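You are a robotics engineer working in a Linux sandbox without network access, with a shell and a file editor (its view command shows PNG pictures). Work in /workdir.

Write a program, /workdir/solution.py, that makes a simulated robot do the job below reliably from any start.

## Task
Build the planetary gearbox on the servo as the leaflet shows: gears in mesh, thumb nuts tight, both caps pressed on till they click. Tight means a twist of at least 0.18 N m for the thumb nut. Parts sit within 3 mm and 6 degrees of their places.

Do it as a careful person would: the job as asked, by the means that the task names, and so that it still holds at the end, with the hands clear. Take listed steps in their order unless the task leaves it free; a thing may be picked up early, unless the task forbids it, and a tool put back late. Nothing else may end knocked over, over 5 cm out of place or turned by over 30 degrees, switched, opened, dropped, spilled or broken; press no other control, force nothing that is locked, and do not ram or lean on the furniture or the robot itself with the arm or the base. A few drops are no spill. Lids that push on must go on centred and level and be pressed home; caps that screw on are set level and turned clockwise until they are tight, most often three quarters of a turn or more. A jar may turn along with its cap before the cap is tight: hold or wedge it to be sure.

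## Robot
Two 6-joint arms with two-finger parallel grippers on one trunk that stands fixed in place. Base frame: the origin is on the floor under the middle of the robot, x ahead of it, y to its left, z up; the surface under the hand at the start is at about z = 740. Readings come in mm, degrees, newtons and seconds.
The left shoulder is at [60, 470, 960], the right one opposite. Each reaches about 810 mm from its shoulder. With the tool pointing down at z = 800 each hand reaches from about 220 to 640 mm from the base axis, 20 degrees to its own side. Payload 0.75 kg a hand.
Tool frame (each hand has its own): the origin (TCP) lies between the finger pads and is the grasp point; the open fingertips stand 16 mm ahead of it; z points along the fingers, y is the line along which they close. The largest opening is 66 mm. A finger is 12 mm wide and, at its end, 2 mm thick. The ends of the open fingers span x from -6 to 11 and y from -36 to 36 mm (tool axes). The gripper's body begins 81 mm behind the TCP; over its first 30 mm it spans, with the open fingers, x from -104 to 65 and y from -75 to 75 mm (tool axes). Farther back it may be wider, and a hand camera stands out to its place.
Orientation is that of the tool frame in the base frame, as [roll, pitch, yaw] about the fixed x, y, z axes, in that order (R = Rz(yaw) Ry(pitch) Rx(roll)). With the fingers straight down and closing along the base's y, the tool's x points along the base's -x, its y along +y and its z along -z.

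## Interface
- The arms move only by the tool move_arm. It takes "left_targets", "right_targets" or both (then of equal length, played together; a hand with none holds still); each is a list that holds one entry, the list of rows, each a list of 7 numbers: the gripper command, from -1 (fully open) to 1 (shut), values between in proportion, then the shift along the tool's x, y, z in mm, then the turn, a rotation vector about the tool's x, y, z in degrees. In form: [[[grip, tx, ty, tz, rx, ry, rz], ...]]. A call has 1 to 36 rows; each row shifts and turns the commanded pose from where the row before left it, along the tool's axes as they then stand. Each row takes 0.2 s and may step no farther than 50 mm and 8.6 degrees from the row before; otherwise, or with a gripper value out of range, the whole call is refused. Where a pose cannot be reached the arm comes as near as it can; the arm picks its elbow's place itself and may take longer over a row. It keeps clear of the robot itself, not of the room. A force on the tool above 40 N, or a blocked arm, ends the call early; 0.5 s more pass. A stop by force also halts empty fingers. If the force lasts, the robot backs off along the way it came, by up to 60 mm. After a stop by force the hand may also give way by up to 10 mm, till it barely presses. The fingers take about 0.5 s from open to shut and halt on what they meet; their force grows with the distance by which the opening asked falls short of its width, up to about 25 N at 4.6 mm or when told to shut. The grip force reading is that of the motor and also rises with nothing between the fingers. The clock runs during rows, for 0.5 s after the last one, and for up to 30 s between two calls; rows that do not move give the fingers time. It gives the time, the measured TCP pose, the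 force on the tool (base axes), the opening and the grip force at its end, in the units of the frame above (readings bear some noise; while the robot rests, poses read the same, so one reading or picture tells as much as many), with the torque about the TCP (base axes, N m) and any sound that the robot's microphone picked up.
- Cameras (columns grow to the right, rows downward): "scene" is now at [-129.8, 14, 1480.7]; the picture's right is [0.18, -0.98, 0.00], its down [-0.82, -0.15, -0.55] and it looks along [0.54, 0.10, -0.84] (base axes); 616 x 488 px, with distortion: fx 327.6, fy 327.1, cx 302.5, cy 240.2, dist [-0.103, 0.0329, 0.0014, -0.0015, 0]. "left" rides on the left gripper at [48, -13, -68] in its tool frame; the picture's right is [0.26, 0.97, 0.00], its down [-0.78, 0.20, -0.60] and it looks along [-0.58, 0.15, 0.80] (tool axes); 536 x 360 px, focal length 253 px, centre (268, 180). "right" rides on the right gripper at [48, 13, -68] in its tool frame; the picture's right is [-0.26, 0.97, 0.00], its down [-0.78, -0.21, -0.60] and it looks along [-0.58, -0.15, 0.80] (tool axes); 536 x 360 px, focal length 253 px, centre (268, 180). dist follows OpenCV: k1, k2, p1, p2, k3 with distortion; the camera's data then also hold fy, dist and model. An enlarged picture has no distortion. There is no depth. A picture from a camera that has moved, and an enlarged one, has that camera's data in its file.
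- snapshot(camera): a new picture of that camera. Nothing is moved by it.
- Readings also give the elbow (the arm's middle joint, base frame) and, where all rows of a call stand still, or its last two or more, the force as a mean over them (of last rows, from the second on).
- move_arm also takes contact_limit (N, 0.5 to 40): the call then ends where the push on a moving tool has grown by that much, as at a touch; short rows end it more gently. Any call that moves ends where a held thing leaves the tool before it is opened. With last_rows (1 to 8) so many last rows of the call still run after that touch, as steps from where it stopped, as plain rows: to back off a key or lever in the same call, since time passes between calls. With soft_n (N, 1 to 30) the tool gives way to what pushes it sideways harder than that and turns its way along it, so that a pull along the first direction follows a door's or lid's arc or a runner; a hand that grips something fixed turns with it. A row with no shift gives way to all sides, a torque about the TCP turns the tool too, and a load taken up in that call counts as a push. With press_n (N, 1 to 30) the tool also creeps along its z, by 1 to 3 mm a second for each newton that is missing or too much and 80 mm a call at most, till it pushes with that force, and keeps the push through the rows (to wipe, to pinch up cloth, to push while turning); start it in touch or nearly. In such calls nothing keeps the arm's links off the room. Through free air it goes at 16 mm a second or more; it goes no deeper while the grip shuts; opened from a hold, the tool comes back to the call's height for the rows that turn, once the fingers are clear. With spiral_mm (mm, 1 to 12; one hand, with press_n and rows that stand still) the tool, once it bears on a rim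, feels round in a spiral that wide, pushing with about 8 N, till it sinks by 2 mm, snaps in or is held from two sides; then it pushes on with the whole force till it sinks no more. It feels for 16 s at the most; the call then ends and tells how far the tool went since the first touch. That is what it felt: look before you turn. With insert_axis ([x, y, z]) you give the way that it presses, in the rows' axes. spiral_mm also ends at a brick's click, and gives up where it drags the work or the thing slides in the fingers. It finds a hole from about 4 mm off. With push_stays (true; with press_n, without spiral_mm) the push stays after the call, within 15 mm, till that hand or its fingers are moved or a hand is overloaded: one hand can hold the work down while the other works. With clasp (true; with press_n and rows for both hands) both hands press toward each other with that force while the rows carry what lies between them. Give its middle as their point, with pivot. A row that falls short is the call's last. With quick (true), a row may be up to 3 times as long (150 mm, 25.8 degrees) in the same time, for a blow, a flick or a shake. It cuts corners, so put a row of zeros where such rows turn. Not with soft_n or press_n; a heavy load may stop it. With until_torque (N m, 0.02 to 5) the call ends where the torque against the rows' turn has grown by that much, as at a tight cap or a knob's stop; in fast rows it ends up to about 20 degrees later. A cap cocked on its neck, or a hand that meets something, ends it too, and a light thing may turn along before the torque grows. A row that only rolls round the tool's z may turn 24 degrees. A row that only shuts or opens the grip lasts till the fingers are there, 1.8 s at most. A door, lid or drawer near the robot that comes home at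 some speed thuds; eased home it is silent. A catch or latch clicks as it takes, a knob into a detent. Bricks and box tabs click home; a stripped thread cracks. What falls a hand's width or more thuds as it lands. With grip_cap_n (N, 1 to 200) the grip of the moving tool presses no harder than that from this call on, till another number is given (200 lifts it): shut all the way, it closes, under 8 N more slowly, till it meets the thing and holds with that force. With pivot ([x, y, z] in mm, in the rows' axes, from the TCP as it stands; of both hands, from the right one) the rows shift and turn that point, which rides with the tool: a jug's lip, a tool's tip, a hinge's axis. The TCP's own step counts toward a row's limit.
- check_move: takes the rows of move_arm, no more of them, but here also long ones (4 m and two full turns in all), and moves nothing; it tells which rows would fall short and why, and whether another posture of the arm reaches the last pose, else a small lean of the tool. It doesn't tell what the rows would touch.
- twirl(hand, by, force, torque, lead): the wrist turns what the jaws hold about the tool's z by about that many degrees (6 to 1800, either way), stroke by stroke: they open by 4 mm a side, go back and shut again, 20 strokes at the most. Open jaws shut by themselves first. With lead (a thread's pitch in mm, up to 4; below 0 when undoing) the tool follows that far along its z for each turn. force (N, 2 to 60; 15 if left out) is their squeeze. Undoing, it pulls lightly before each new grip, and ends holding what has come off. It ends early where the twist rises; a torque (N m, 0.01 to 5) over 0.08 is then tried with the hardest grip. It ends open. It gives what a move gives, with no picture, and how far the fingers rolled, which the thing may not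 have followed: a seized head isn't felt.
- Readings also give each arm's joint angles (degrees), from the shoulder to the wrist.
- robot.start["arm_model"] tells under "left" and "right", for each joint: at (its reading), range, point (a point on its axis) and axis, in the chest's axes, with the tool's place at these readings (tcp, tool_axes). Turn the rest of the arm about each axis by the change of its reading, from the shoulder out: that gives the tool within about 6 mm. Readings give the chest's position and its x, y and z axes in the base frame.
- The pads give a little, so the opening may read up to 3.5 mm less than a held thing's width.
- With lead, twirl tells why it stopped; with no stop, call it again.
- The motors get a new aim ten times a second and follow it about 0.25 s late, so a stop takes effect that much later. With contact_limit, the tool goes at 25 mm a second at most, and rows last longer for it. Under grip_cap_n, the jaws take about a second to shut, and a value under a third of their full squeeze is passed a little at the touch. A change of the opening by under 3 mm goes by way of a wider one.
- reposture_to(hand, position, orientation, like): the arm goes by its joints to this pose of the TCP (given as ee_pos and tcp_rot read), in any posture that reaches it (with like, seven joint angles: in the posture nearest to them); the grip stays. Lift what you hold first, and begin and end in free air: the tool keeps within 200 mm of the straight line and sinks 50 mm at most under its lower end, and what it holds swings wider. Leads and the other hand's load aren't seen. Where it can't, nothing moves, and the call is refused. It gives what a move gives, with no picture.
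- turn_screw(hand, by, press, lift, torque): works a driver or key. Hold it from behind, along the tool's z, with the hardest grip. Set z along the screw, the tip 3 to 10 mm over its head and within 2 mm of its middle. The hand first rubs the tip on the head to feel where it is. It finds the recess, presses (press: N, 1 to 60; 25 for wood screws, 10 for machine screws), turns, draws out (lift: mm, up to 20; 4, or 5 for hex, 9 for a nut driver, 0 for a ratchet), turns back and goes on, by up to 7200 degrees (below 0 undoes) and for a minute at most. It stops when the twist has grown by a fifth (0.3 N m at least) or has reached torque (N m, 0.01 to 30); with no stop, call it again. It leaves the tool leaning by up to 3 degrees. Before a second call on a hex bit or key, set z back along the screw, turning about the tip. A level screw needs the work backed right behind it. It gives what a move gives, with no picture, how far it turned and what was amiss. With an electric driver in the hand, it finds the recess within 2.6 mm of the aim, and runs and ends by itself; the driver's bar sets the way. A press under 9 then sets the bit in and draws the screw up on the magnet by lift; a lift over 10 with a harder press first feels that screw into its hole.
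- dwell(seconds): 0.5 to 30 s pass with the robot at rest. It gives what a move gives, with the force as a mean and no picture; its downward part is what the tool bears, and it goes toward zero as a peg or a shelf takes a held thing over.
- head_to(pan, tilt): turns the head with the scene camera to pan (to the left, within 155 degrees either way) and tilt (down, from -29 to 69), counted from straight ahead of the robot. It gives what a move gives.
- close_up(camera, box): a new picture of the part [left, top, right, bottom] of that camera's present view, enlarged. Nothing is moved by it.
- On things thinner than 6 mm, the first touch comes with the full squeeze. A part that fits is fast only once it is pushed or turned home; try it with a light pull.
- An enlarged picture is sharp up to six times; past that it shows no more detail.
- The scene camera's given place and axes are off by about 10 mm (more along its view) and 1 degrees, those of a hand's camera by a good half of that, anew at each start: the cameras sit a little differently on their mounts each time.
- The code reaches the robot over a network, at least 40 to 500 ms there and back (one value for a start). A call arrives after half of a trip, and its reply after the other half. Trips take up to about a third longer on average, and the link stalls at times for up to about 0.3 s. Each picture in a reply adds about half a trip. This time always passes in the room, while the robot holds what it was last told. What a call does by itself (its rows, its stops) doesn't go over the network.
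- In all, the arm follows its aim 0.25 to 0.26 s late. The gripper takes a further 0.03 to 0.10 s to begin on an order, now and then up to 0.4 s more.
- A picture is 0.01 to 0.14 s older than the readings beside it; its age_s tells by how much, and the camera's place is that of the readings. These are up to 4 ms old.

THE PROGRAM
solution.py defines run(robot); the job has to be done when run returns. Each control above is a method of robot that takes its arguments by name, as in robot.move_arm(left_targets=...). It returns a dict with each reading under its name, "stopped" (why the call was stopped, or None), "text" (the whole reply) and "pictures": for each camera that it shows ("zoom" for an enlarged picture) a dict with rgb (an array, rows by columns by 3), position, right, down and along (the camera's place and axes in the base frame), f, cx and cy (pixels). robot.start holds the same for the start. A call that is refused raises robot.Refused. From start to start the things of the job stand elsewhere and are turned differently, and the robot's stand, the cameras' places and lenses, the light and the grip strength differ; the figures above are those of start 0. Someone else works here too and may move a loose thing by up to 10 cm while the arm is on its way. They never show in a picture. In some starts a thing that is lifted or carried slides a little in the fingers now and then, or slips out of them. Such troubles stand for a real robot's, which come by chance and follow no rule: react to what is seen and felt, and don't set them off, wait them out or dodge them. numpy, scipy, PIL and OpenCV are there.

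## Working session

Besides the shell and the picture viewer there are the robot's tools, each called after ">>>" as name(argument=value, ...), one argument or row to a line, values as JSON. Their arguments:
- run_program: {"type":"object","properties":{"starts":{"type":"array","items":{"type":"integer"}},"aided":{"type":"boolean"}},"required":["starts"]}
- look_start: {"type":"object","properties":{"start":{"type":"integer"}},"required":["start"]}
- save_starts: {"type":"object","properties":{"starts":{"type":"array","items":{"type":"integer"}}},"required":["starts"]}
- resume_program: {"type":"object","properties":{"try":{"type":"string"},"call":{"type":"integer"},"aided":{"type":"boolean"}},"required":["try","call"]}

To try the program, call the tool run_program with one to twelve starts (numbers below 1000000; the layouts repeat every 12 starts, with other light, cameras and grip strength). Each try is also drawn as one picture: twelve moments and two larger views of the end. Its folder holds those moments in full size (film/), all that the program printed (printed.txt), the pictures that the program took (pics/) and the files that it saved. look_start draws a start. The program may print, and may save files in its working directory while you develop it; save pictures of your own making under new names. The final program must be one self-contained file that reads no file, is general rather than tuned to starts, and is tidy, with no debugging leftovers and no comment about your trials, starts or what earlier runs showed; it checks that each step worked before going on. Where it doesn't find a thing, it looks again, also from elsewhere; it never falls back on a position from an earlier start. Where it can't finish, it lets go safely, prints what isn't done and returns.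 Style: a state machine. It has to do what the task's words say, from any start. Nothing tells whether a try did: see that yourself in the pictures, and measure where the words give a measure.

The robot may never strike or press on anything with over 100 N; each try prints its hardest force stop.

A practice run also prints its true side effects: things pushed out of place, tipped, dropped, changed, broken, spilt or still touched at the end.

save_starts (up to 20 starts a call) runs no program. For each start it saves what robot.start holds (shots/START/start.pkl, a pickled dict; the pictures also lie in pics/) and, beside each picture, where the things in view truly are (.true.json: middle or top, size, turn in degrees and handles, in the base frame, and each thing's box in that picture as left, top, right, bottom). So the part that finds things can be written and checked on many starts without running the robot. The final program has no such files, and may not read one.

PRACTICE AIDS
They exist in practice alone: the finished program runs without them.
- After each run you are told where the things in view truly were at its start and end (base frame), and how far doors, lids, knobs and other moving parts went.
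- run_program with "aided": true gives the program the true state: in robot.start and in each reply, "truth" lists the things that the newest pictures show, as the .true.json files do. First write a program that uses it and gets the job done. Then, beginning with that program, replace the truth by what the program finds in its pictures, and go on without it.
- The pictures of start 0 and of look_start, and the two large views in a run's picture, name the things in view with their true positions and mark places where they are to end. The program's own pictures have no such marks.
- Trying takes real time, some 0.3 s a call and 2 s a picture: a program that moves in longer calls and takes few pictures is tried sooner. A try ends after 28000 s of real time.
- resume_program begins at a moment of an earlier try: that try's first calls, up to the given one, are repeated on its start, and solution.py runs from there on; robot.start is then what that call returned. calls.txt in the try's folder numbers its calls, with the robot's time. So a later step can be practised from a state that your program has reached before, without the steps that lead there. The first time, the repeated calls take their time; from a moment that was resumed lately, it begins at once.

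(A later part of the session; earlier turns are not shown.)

View /tmp/m.png

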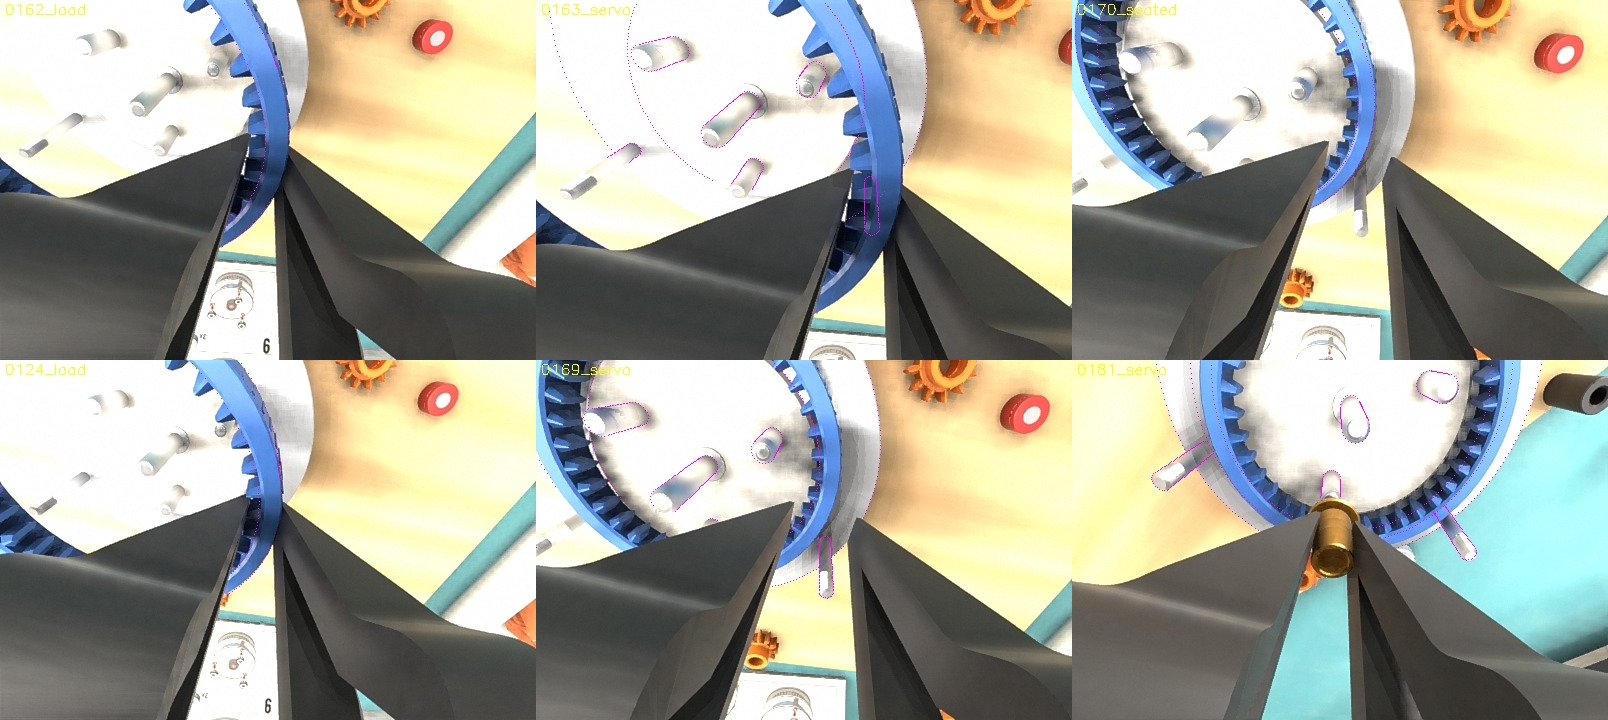

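```bash
cd /workdir/dev; wc -l src/*; cat src/00_head* src/10_geom*
```

```text
    25 src/00_head.py
    76 src/10_geom.py
   275 src/20_vision.py
   126 src/30_parts.py
   236 src/40_arm.py
    91 src/50_calib.py
   179 src/60_bench.py
   140 src/70_plan.py
   351 src/80_cell.py
   266 src/85_fit.py
   197 src/90_job.py
  1962 total
"""Builds the planetary gearbox on the servo, in the leaflet's order.

Units are mm, degrees and newtons; poses are 4 x 4 matrices in the base frame unless named otherwise.
"""
import itertools
import re

import cv2
import numpy as np
from numpy.linalg import inv, norm
from scipy.optimize import least_squares
from scipy.spatial.transform import Rotation

cv2.setNumThreads(1)

EDGE_SLOPE = 0.04     # step of log brightness per pixel that counts as half an edge
EDGE_NOISE = 3.0      # pixels of doubt per edge point, allowing for errors that neighbours share


class Trouble(Exception):
    """A step did not go as planned."""


class Rethink(Trouble):
    """A closer look has changed what is known of a part."""
# ---------------------------------------------------------------- geometry

def rot(axis, degrees):
    return Rotation.from_euler(axis, degrees, degrees=True).as_matrix()


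def rotvec(matrix):
    return np.degrees(Rotation.from_matrix(matrix).as_rotvec())


def frame(position=(0, 0, 0), axes=np.eye(3)):
    pose = np.eye(4)
    pose[:3, :3], pose[:3, 3] = axes, position
    return pose


def nudge(step):
    """Pose of a small motion: shift in mm, then rotation vector in degrees."""
    return frame(step[:3], cv2.Rodrigues(np.radians(np.asarray(step[3:6], float)))[0])


def gap(a, b):
    """The small motion that leads from pose a to pose b, in a's axes."""
    step = inv(a) @ b
    return np.r_[step[:3, 3], rotvec(step[:3, :3])]


def carry_over(pose):
    """The matrix that restates a small motion of a frame in the axes in which `pose` gives that frame."""
    axes = pose[:3, :3]
    return np.block([[axes, np.radians(np.cross(pose[:3, 3], axes.T).T)], [np.zeros((3, 3)), axes]])


def doubt(deviations, pose=np.eye(4)):
    """Covariance of a small motion, from its standard deviations in the frame that `pose` gives."""
    root = carry_over(pose) * np.asarray(deviations, float)
    return root @ root.T


def place(pose, points):
    return np.asarray(points, float) @ pose[:3, :3].T + pose[:3, 3]


def polar(radius, degrees):
    return radius * np.array([np.cos(np.radians(degrees)), np.sin(np.radians(degrees))])


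def bearing(vector):
    return np.degrees(np.arctan2(vector[1], vector[0]))


def wrap(degrees, period=360.0):
    return (degrees + period / 2) % period - period / 2


def raised(pose, height):
    return frame((0, 0, height)) @ pose


def lean(pose):
    """Angle between a pose's z axis and the vertical."""
    return np.degrees(np.arccos(np.clip(pose[2, 2], -1, 1)))


def levelled(pose):
    return frame(pose[:3, 3], rot("z", bearing(pose[:3, 0])))


def about_y(radians):
    cos, sin = np.cos(radians), np.sin(radians)
    return np.array([[cos, 0, sin], [0, 1, 0], [-sin, 0, cos]])


def about_z(radians):
    cos, sin = np.cos(radians), np.sin(radians)
    return np.array([[cos, -sin, 0], [sin, cos, 0], [0, 0, 1]])
```

```bash
cd /workdir/dev; cat src/70_plan* src/80_cell*
```

```text
# ---------------------------------------------------------------- planning grasps and ways

HOVER, OVERTURNED, WORST_GRASP = 55.0, 135.0, 75.0
TILTS = (0, 12, 24, 34, 42, 49, 55, 62, 70, -24, -34, -42, -48, -62, -70)
HAND_BODY = np.array(
    [(x, y, -81) for x in np.linspace(-30, 65, 6) for y in np.linspace(-75, 75, 9)]
    + [(x, y, z) for x in (-30, 65) for y in np.linspace(-75, 75, 7) for z in (-96, -111)]
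    + [(x, y, z) for x, z in ((-55, -90), (-80, -92), (-104, -94), (-100, -115)) for y in (-24, 0, 24)]
    + [(x, y, -64) for x in (38, 60) for y in (-24, 0, 24)], float)


def hand_points(width):
    """Points that outline the hand in the tool's frame; those of the fingertips come first."""
    fingers = Fingers(width)
    return np.vstack([fingers.corners(side, back) for back in (0, 7, 14, 24, 36, 50, 65) for side in (-1, 1)] + [HAND_BODY])


class Space:
    """What a hand must keep clear of: the bench, the servo and the loose parts."""

    def __init__(self, bench, servo, parts):
        self.bench = bench
        x, y, foot = servo[:3, 3]
        posts = [(x, y, 67, foot + 38, 0), (x, y, SERVO_RADIUS + 1, foot + 93, foot + 38), (x, y, 24, foot + 102, 0)]
        for part in parts:
            if part.kind is RING:
                posts += [(*place(part.pose, rim)[:2], 9, part.pose[2, 3] + RING.height, 0) for rim in drum((48, 0))]
            elif lean(part.pose) < 10:
                posts += [(*part.pose[:2, 3], radius, part.pose[2, 3] + top, 0) for radius, _, top in part.kind.drums]
            else:
                hull = place(part.pose, part.kind.hull)
                posts.append((*part.middle[:2], norm(hull[:, :2] - part.middle[:2], axis=1).max(), hull[:, 2].max(), 0))
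        self.posts = np.array(posts)

    def gap_to_things(self, points):
        x, y, radius, top, bottom = self.posts.T[:, :, None]
        upright = np.maximum(points[:, 2] - top, bottom - points[:, 2])
        return np.maximum(np.hypot(points[:, 0] - x, points[:, 1] - y) - radius, upright).min()

    def gap_to_bench(self, points):
        return (points[:, 2] - self.bench.level(points, 2)).min()

    def trespass(self, points):
        """How deep low points reach in among the large things, whose heights are not known."""
        return np.minimum(8 - self.bench.clear(points), (self.bench.table + 110 - points[:, 2]) / 2).max()

    def crowding(self, pose, points):
        """A cost that grows as the hand comes near things."""
        points = place(pose, points)
        return (max(0, 7 - self.gap_to_things(points)) ** 2 + max(0, 7 - self.gap_to_bench(points[24:])) ** 2
                + 4 * max(0, 1 - self.gap_to_bench(points[:24])) ** 2 + 0.8 * max(0, self.trespass(points)))


def upright_frame(pose):
    """A part's pose with the spin about its own axis taken out."""
    tilt = np.cross((0, 0, 1), pose[:3, 2])
    axis = tilt / norm(tilt) if norm(tilt) > 1e-6 else np.array([1.0, 0, 0])
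    return frame(pose[:3, 3], nudge(np.r_[0, 0, 0, axis * lean(pose)])[:3, :3])


class Grasp:
    """A way to take a part: the fingers close across `yaw`, and lean by `tilt` about the line along which they close."""

    def __init__(self, arm, part, yaw, tilt):
        self.arm, self.part, self.yaw, self.tilt, self.cost = arm, part, yaw, tilt, np.inf
        kind = part.kind
        base, self.waist, hold = part.pose, kind.waist, kind.hold
        if lean(part.pose) > OVERTURNED:
            radius, bottom, _ = max(kind.drums)
            base, self.waist, hold = part.overturned, 2 * radius, max(kind.height - bottom - 9, 2)
        self.opening = min(self.waist + 14, OPEN_WIDTH)
        slant = np.radians(tilt)
        height = hold + 4 * np.cos(slant) + 5 * abs(np.sin(slant))
        self.pose = (upright_frame(base) @ frame((0, 0, height), rot("z", yaw))
                     @ frame((0, 48.5 * (kind is RING), 0), rot("y", -tilt) @ FINGERS_DOWN)
                     @ frame((-(kind is not NUT) * 1.5 - abs(np.sin(slant)) * 2, 0, -12)))

    def assess(self, space):
        """Notes and returns how awkward and how crowded the grasp is."""
        self.cost = max(awkwardness(self.arm, self.pose), awkwardness(self.arm, self.backed(HOVER)))
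        if self.pose[2, 2] > -0.54:
            self.cost = np.inf
        if self.cost < np.inf:
            points = hand_points(self.opening)
            self.cost += max(space.crowding(self.backed(back), points) for back in (0, 25, HOVER)) + 0.15 * abs(self.tilt)
        return self.cost

    def backed(self, distance):
        return backed(self.pose, distance)


def backed(pose, distance):
    """A tool pose drawn back, half along the fingers and half upward."""
    way = np.array([0, 0, 1]) - pose[:3, 2]
    return frame(way * distance / norm(way)) @ pose


def awkwardness(arm, pose):
    """A cost for joint angles near their limits; infinite beyond them."""
    joints = arm.solve(pose)
    if (joints < JOINT_LOW).any() or (joints > JOINT_HIGH).any():
        return np.inf
    return 0.03 * abs(joints[5]) + 0.04 * abs(joints[3]) + 0.4 * max(0, 40 - joints[2]) + 0.4 * max(0, 26 - joints[4])


def grasps(arm, part, space, tilts):
    """The grasps that an arm can make, cheapest first."""
    swing = bearing(part.pose[:3, 2] if 30 < lean(part.pose) < 150 else part.middle - arm.shoulder)
    tilts = [tilt for tilt in tilts if (abs(tilt) > 30 if lean(part.pose) > OVERTURNED else abs(tilt) < max(56, lean(part.pose) - 35))]
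    found = [Grasp(arm, part, swing + yaw, tilt) for yaw in range(-180, 180, 15) for tilt in tilts]
    return sorted((grasp for grasp in found if grasp.assess(space) < WORST_GRASP), key=lambda grasp: grasp.cost)


def footing(kind, grip):
    """The frame (tool axes) that lies on the bench when a part, held at the pose `grip`, is put down.

    A part that the hand cannot stand upright is laid on its side, to be taken anew.
    """
    slant = np.degrees(np.arctan2(grip[0, 2], -grip[2, 2]))
    rest = max(90, abs(slant) - 46) if abs(slant) > 72 else max(0, abs(slant) - 52)
    axes = rot("y", np.sign(slant) * rest) @ grip[:3, :3]
    hull = place(grip, kind.hull) @ axes
    return frame(axes @ np.r_[hull[:, :2].mean(axis=0), hull[:, 2].min()], axes)


def way(arm, start, goal, space, points):
    """The stops of the lowest way from one tool pose to another that passes clear over things, or None."""
    ends = [place(pose, points) for pose in (start, goal)]
    near = max(0, *map(space.trespass, ends))
    for height in max(start[2, 3], goal[2, 3]) + np.arange(0, 200, 12):
        up, over = (arm.within_reach(raised(pose, height - pose[2, 3])) for pose in (start, goal))
        legs = [arm.line(a, b, 25, 12) for a, b in ((start, up), (up, over), (over, goal))]
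        joints = np.array([arm.solve(pose) for leg in legs for pose in leg])
        if (joints[:, 3:] < JOINT_LOW[3:] - 2).any() or (joints[:, 3:] > JOINT_HIGH[3:] + 4).any():
            continue
        rising, level, sinking = (np.vstack([place(pose, points) for pose in leg]) for leg in legs)
        if (space.gap_to_things(level) > 14 and space.gap_to_bench(level) > 14 and space.trespass(level) <= near
                and all(space.gap_to_things(leg) > min(space.gap_to_things(end), 10) - 3 for leg, end in zip((rising, sinking), ends))):
            return [up, over, goal]
    return None
# ---------------------------------------------------------------- seeing and handling parts

HEAD_PAN, HEAD_TILT = 10, 50
PARKS = {"left": np.array([330.0, 480.0, 1000.0]), "right": np.array([330.0, -400.0, 1000.0])}
TILES = [(x, y) for x in (350, 620) for y in (380, 100, -180)]


class Load:
    """A part in a hand, with its pose in the tool's frame."""

    def __init__(self, kind, pose, width):
        self.kind, self.pose, self.width = kind, pose, width


class Cell:
    """The robot, what it knows of the scene, and the steps that move loose parts about."""

    def __init__(self, robot):
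        self.robot = robot
        self.arms = self.left, self.right = Arm(robot, "left"), Arm(robot, "right")
        self.scene = Camera(robot, "scene", robot.start["pictures"]["scene"])
        self.eye = self.servo = self.bench = None
        self.mounted, self.parts, self.ghosts, self.reserved = [], [], [], []

    def missing(self, kind):
        """How many parts of a kind are not yet on the servo."""
        return kind.count - sum(other is kind for other, _ in self.mounted)

    def likeliest(self, kind):
        """The surest sightings of a kind, no more than there can be loose parts of it."""
        return sorted((part for part in self.parts if part.kind is kind), key=lambda part: -part.score)[:self.missing(kind)]

    def space(self, without=None):
        return Space(self.bench, self.servo, [part for part in self.parts if part is not without])

    # getting to know the scene

    def calibrate(self):
        """Finds the servo, then the errors of cameras and joints from pictures of it and of the fingers."""
        fingers = {}
        for arm in self.arms:
            arm.synchronise()
            sights = []
            for width in (26, OPEN_WIDTH):
                arm.jaws(width)
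                view = arm.camera.look(arm.mount, (0, 0, -6), 14 + 0.3 * width)
                sights.insert(0, (view, Fingers(arm.width)))
            fingers[arm] = fit_fingers(sights, arm.mount)
            log("fingers", fingers[arm].score)  #D
            arm.move(arm.stance(PARKS[arm.side]))
        self.robot.head_to(pan=HEAD_PAN, tilt=HEAD_TILT)
        self.eye = camera_pose(self.robot.snapshot(camera="scene")["pictures"]["scene"])
        shape = servo_shape()
        view, close, fit = self.find_servo(TABLE_HEIGHT + BOARD_THICKNESS, 20)
        servo = self.eye @ fit.pose
        self.scene.grey = view.grey = plate_colour(close, servo)
        calibration = Calibration(self.arms, self.eye, frame(servo[:3, 3], rot("z", bearing(servo[:3, 0]))), fit)
        for arm in self.arms:
            calibration.add_fingers(arm, fingers[arm])
        calibration.solve()
        for arm in self.arms:
            greys = []
            for pose in viewpoints(arm, calibration.servo[:3, 3] + (0, 0, 55), 7 if arm is self.left else 5):
                arm.move(pose)
                near = arm.look(calibration.servo[:3, 3] + (0, 0, 55), 125)
                seen = [inv(near.eye) @ calibration.servo @ frame(axes=rot("z", yaw)) for yaw in (-4, 0, 4)]
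                fit = fit_servo(near, [near.eye @ scaled(pose, factor) for pose in seen for factor in (0.95, 1, 1.05)],
                                shape, doubt([30, 30, 30, 5, 5, 5]), 45)
                log("view", fit.score, fit.share)  #D
                if fit.score > 0.5:
                    calibration.add_servo(arm, arm.joints, fit)
                    greys.append(plate_colour(near, near.eye @ fit.pose))
            arm.camera.grey = np.median(greys, axis=0)
            arm.move(arm.stance(PARKS[arm.side]))
        misses = calibration.solve()
        log("calibration", misses.round(1), calibration.values[12:], calibration.servo[:3, 3])  #D
        self.eye = view.eye = calibration.eye
        self.servo = calibration.servo
        self.bench = Bench(view, self.servo)

    def find_servo(self, height, slack):
        """Searches the bench for the servo with the scene camera. Returns a wide view, a close one and the fit in that."""
        shape = servo_shape(self.mounted)
        view = self.scene.look(self.eye, (480, 100, height), 400)
        seeds = [frame((x, y, height), rot("z", yaw)) for x in (400, 520, 640) for y in range(-120, 361, 120) for yaw in range(0, 120, 20)]
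        servo = self.eye @ fit_servo(view, seeds, shape, doubt([40, 40, 0.4 * slack, 1, 1, 15]), 80).pose
        close = self.scene.look(self.eye, servo[:3, 3] + (0, 0, 45), 120)
        fit = fit_servo(close, [servo @ frame(axes=rot("z", yaw)) for yaw in range(-60, 60, 6)], shape,
                        doubt([40, 40, slack, 0.1 * slack, 0.1 * slack, 10]), 15)
        log("find servo", fit.score, fit.share, (self.eye @ fit.pose)[:3, 3], bearing((self.eye @ fit.pose)[:3, 0]))  #D
        if fit.score < 0.3:
            raise Trouble("the servo is not to be seen")
        return view, close, fit

    def track_servo(self):
        """Notes where the servo stands, if it has been moved."""
        view = self.scene.look(self.eye, self.servo[:3, 3] + (0, 0, 45), 120)
        self.servo[2, 3] = self.bench.top
        fit = fit_servo(view, [self.servo], servo_shape(self.mounted), doubt([5, 5, 2, 0.5, 0.5, 3]), 5)
        log("track servo", fit.score, fit.share, gap(self.servo, self.eye @ fit.pose))  #D
        if fit.score < 0.45 or norm(gap(self.servo, self.eye @ fit.pose)[:2]) > 5:
            servo = self.eye @ self.find_servo(self.bench.top, 2)[2].pose
            yaw = bearing(self.servo[:3, 0]) + wrap(bearing(servo[:3, 0]) - bearing(self.servo[:3, 0]), 120)
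            self.servo = frame((*servo[:2, 3], self.bench.top), rot("z", yaw))

    def park(self, arm):
        if norm(arm.tool[:3, 3] - PARKS[arm.side]) > 40:
            self.travel(arm, arm.stance(PARKS[arm.side]))

    def servo_hull(self):
        top = max([PLATE_TOP] + [z + kind.height for kind, (_, _, z) in self.mounted])
        return place(self.servo, drum((67, 0), (SERVO_RADIUS, 38), (SERVO_RADIUS, top)))

    def mask_servo(self, view):
        view.blank(place(inv(view.eye), self.servo_hull()), 2)

    def survey(self):
        """Looks over the whole bench for loose parts; those that the servo hides are kept in mind."""
        for arm in self.arms:
            self.park(arm)
        self.track_servo()
        found = []
        for x, y in TILES:
            view = self.scene.look(self.eye, (x, y, self.bench.top), 170)
            self.mask_servo(view)
            found += [part for kind in KINDS if self.missing(kind) for part in spot_parts(view, kind, self.bench)]
        found = sift(self.discount(found), self.eye[:3, 3], 0.2)
        shade = cv2.convexHull(view.pixels(self.servo_hull()).astype(np.float32))
        for old in self.parts:
            again = [part for part in found if part.kind is old.kind and part.apart(old.middle) < 18]
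            hidden_by_servo = cv2.pointPolygonTest(shade, view.pixels(old.middle[None])[0].tolist(), True) > -8
            if old.inspected if again else hidden_by_servo:
                found = [part for part in found if part not in again] + [old]
        self.parts = found
        log("survey", *["%s%s %.2f;" % (p.kind.name[:7], p.middle.round(), p.score) for p in self.parts])  #D

    def discount(self, parts):
        """Lowers the score of parts that a closer look has failed to find before."""
        for part in parts:
            part.score *= 0.6 ** sum(ghost.kind is part.kind and ghost.apart(part.middle) < 12 for ghost in self.ghosts)
        return parts

    def sweep(self, kind):
        """Looks for a part from elsewhere, with the hands' cameras. Tells whether one was found."""
        behind = self.servo[:3, 3] + (110, 0, 0)
        for point in [behind] + [np.array([x, y, self.bench.top]) for x in (320, 500, 660) for y in (420, 220, 20, -180)]:
            arm = min(self.arms, key=lambda arm: arm.distance(point))
            stand = point + np.r_[polar(-max(90, arm.distance(point) - 560), bearing(point - arm.shoulder)), 190]
            self.travel(arm, arm.stance(stand, 10))
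            view = arm.look()
            self.mask_servo(view)
            known = [part for part in self.parts if part.kind is not kind]
            found = [part for part in sift(known + self.discount(spot_parts(view, kind, self.bench, True)), view.eye[:3, 3], 0.35) if part.kind is kind]
            shot("sweep", view, [(kind.shape, inv(view.eye) @ part.pose) for part in found])  #D
            if found:
                self.parts += found
                return True
        return False

    # moving about

    def outline(self, arm):
        """The points of a hand and its load, in the tool's frame."""
        points = hand_points(arm.width)
        return np.vstack([points, place(arm.held.pose, arm.held.kind.hull)]) if arm.held else points

    def travel(self, arm, goal):
        other = self.right if arm is self.left else self.left
        if norm(goal[:3, 3] - PARKS[arm.side]) > 1:
            self.park(other)
        arm.synchronise()
        stops = way(arm, arm.tool, goal, self.space(), self.outline(arm))
        if stops is None:
            raise Trouble("there is no clear way for the hand")
        arm.move(*stops, step=30 if arm.held else 45)

    def withdraw(self, arm):
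        """Lifts a hand clear of things, and notes whether its load is still there."""
        if arm.held and abs(arm.width - arm.held.width) > 6:
            arm.held = None
        if not arm.held and arm.width < OPEN_WIDTH - 10:
            arm.jaws(arm.width + 8)
        arm.relax()
        low = place(arm.tool, self.outline(arm))[:, 2].min()
        top = self.bench.top + (112 if norm(arm.tool[:2, 3] - self.servo[:2, 3]) < 100 else 45)
        if low < top:
            arm.move(arm.within_reach(raised(arm.tool, top - low)), step=8)

    def inspect(self, arm, part):
        """Looks at a part from close by and notes its pose. Tells whether it is there."""
        kind = part.kind
        view = arm.look(part.middle, kind.radius + 28)
        self.mask_servo(view)
        seen = fit_part(view, kind, view.pixels(part.middle[None])[0], self.bench, 20, True)
        shot("part", view, [(kind.shape, inv(view.eye) @ seen.pose)], kind=kind.name, prior=part.pose)  #D
        log("inspect", kind.name, seen.score, "moved", seen.middle - part.middle, "lean", lean(seen.pose), "z", seen.pose[2, 3] - self.bench.top)  #D
        if seen.score > 0.38:
            part.pose = seen.pose if lean(seen.pose) > 3 else levelled(seen.pose)
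            part.score, part.inspected = seen.score, True
        return seen.score > 0.38

    def pick(self, grasp):
        """Takes a part and lifts it."""
        arm, part = grasp.arm, grasp.part
        arm.grip = 1 - 2 * grasp.opening / OPEN_WIDTH
        self.travel(arm, grasp.backed(HOVER))
        if not self.inspect(arm, part):
            self.parts.remove(part)
            self.ghosts.append(part)
            raise Trouble(f"the {part.kind.name} is not where it was seen")
        planned, grasp = grasp, Grasp(arm, part, grasp.yaw, grasp.tilt)
        change = gap(planned.pose, grasp.pose)
        crowded = self.space(part).crowding(grasp.pose, hand_points(grasp.opening)) > planned.cost + 20
        if norm(change[:3]) > 6 or norm(change[3:]) > 5 or crowded or not arm.reaches(grasp.pose, -4) or grasp.waist != planned.waist:
            raise Rethink(f"the {part.kind.name} lies otherwise than it seemed")
        self.close_on(grasp)
        self.parts.remove(part)
        arm.move(arm.within_reach(grasp.backed(HOVER)), step=12)

    def close_on(self, grasp):
        """Goes down over a part and grips it."""
        arm, part = grasp.arm, grasp.part
        depth = place(part.pose, part.kind.hull)[:, 2].max() - place(grasp.pose, FINGERTIP)[2]
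        above = arm.within_reach(grasp.backed(depth + 7))
        arm.move(above)
        arm.settle(above, 2, 3)
        arm.move(grasp.pose, step=5, ease=2)
        arm.settle(grasp.pose, 1.0 if part.kind is NUT else 1.4, 1.0)
        arm.jaws(0)
        log("gripped", arm.width, arm.reply[arm.side + "_grasp_force"], gap(grasp.pose, arm.tool))  #D
        if not -6 < arm.width - grasp.waist < 2:
            arm.jaws(grasp.opening)
            part.inspected = False
            raise Trouble(f"the fingers missed the {part.kind.name}")
        pose = inv(arm.tool) @ part.pose
        pose[1, 3] = (inv(grasp.pose) @ part.pose)[1, 3]
        arm.held = Load(part.kind, pose, arm.width)

    def see_load(self, arm):
        """Measures how the held part sits in the fingers."""
        load = arm.held
        kind = load.kind
        view = arm.look(place(arm.tool @ load.pose, (0, 0, kind.height / 2)), kind.radius + 14)
        grip = frame(place(inv(load.pose), (0, 0, 12)), load.pose[:3, :3].T)
        prior = inv(arm.mount) @ load.pose
        if kind is RING:
            spread, slides = doubt([1.5, 0.5, 0.7, 0.7, 2, 2], grip), [0]
        else:
            spread, slides = doubt([2, 0.5, 2, 1, 3, 3], grip), [-3, 0, 3]
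        fit = search(view, kind.shape, [prior @ frame((0, 0, slide)) for slide in slides], spread, 6)[0]
        if fit.score < 0.62:
            slips = [grip @ nudge([0, 0, slide, 0, swing, 0]) @ inv(grip) for slide in range(-3, 13, 3) for swing in range(-40, 41, 8)]
            fit = max(fit, search(view, kind.shape, [prior @ slip for slip in slips], spread, 10, 6)[0], key=lambda fit: fit.evidence)
        shot("load", view, [(kind.shape, fit.pose)], kind=kind.name, prior=prior, mount=arm.mount, width=arm.width)  #D
        log("load", fit.score, fit.share, "shift", carry_over(inv(grip)) @ gap(prior, fit.pose), "pose", (arm.mount @ fit.pose)[:3, 2:].T.ravel())  #D
        if fit.score < 0.4:
            raise Trouble(f"the {kind.name} does not show in the fingers")
        load.pose = arm.mount @ fit.pose

    def see_servo(self, arm, point, slack=3.0):
        """Measures the servo's pose as this hand's camera sees it near a point of it."""
        view = arm.look(place(self.servo, np.multiply(point, [0.5, 0.5, 0]) + [0, 0, 60]), 70)
        if arm.held:
            for piece in arm.held.kind.pieces[arm.held.kind is COVER:] if arm.held.kind is not RING else ():
                view.blank(place(inv(arm.mount) @ arm.held.pose, piece))
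        self.servo[2, 3] = self.bench.top
        shape, spread = servo_shape(self.mounted), doubt([slack, slack, 1, 0.4, 0.4, slack / 2], frame(point))
        fit = fit_servo(view, [self.servo], shape, spread, 2 * slack)
        if fit.score < 0.5:
            turned = [self.servo @ frame(axes=rot("z", yaw)) for yaw in range(-24, 25, 4)]
            fit = max(fit, fit_servo(view, turned, shape, 4 * spread, 25), key=lambda fit: fit.evidence)
        shot("servo", view, [(shape, fit.pose)], prior=self.servo, mounted=[(k.name, p) for k, p in self.mounted])  #D
        log("servo", fit.score, fit.share, "shift", carry_over(frame(-np.array(point))) @ gap(self.servo, view.eye @ fit.pose))  #D
        if fit.score < 0.36:
            raise Trouble("the servo is not where it was")
        self.servo = levelled(view.eye @ fit.pose @ frame(point)) @ frame(-np.array(point))

    def spots(self, part):
        """Level places in the left arm's reach where a part could stand, and the room that other parts leave there."""
        radius = part.kind.radius + 6 * (lean(part.pose) > OVERTURNED)
        grid = np.array([(x, y, 0.0) for x in range(230, 640, 12) for y in range(-120, 461, 12)])
        grid[:, 2], inland = self.bench.level(grid), self.bench.inland(grid)
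        reach = norm(grid[:, :2] - self.left.shoulder[:2], axis=1)
        keep = ((inland > radius + 8) | (inland < -radius - 10)) & (self.bench.clear(grid) > 18 + radius / 2)
        keep &= (reach > 260) & (reach < 562)
        for centre, width in [(self.servo[:3, 3], SERVO_RADIUS + 22)] + self.reserved:
            keep &= norm(grid[:, :2] - centre[:2], axis=1) > width + max(radius, 14) + 4
        grid = grid[keep]
        rooms = [norm(grid[:, :2] - other.middle[:2], axis=1) - other.kind.radius - radius for other in self.parts if other is not part]
        return grid, np.array(rooms + [np.full(len(grid), 99.0)])

    def landing(self, arm, part, grip, start):
        """The cost and the tool's pose for standing a part, held at the pose `grip`, in a free place; or None."""
        space, (spots, rooms) = self.space(part), self.spots(part)
        spots, room = spots[rooms.min(axis=0) > 10], rooms.min(axis=0)[rooms.min(axis=0) > 10]
        costs = 0.02 * norm(spots - start[:3, 3], axis=1) + 0.25 * np.maximum(36 - room, 0)
        points, roll, foot = hand_points(part.kind.waist + 12), arm.solve(start)[5], footing(part.kind, grip)
        chosen, found = [], []
        for k in np.argsort(costs):
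            if len(chosen) < 24 and arm.distance(spots[k]) < 720 and all(norm(spots[k] - spot) > 30 for spot in chosen):
                poses = [frame(spots[k], rot("z", yaw)) @ inv(foot) for yaw in range(0, 360, 15)]
                poses = [(max(awkwardness(arm, pose), awkwardness(arm, backed(pose, HOVER))), pose) for pose in poses]
                poses = [(cost + costs[k] + space.crowding(pose, points) + 0.01 * abs(arm.solve(pose)[5] - roll), pose)
                         for cost, pose in poses if cost < np.inf]
                found += poses
                chosen += [spots[k]] * bool(poses)
        points = np.vstack([points, place(grip, part.kind.hull)])
        for cost, pose in sorted(found, key=lambda option: option[0])[:30]:
            if cost < WORST_GRASP and way(arm, start, backed(pose, 24), space, points):
                return cost, pose
        return None

    def plan_ferry(self, part):
        """The best grasp, of either arm, with which a part can be stood in a free place."""
        space, best = self.space(part), None
        options = [grasp for arm in self.arms for grasp in grasps(arm, part, space, TILTS)]
        tried = []
        for grasp in sorted(options, key=lambda grasp: grasp.cost):
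            if best and grasp.cost + 6 > best[0] or tried.count((grasp.arm, grasp.tilt)) > 1:
                continue
            tried.append((grasp.arm, grasp.tilt))
            landing = self.landing(grasp.arm, part, inv(grasp.pose) @ part.pose, grasp.backed(HOVER))
            if landing and (not best or grasp.cost + landing[0] < best[0]):
                best = grasp.cost + landing[0], grasp
        return best

    def put_down(self, arm):
        """Stands the held part in a free place."""
        load = arm.held
        part = Part(load.kind, arm.tool @ load.pose)
        landing = self.landing(arm, part, load.pose, arm.tool)
        if not landing:
            raise Trouble(f"there is no place for the {load.kind.name}")
        spot = landing[1] @ footing(load.kind, load.pose)
        log("landing", landing[0], spot[:3, 3], arm.solve(landing[1]))  #D
        self.travel(arm, backed(landing[1], 24))
        self.see_load(arm)
        foot = footing(load.kind, load.pose)
        goal = frame(spot[:3, 3], levelled(arm.tool @ foot)[:3, :3]) @ inv(foot)
        if norm(gap(landing[1], goal)[3:]) > 8:
            raise Rethink(f"the {load.kind.name} has shifted in the fingers")
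        arm.move(raised(goal, 6))
        arm.settle(raised(goal, 6), 3, 2, 2)
        arm.move(raised(goal, -2), step=2)
        log("put down", gap(goal, arm.tool), arm.force)  #D
        part.pose = raised(arm.tool, spot[2, 3] - (arm.tool @ foot)[2, 3]) @ load.pose
        part.pose = levelled(part.pose) if lean(part.pose) < 25 else part.pose
        arm.jaws(load.width + 13)
        arm.held = None
        self.parts.append(part)
        arm.move(arm.within_reach(backed(arm.tool, HOVER)), step=15)
```

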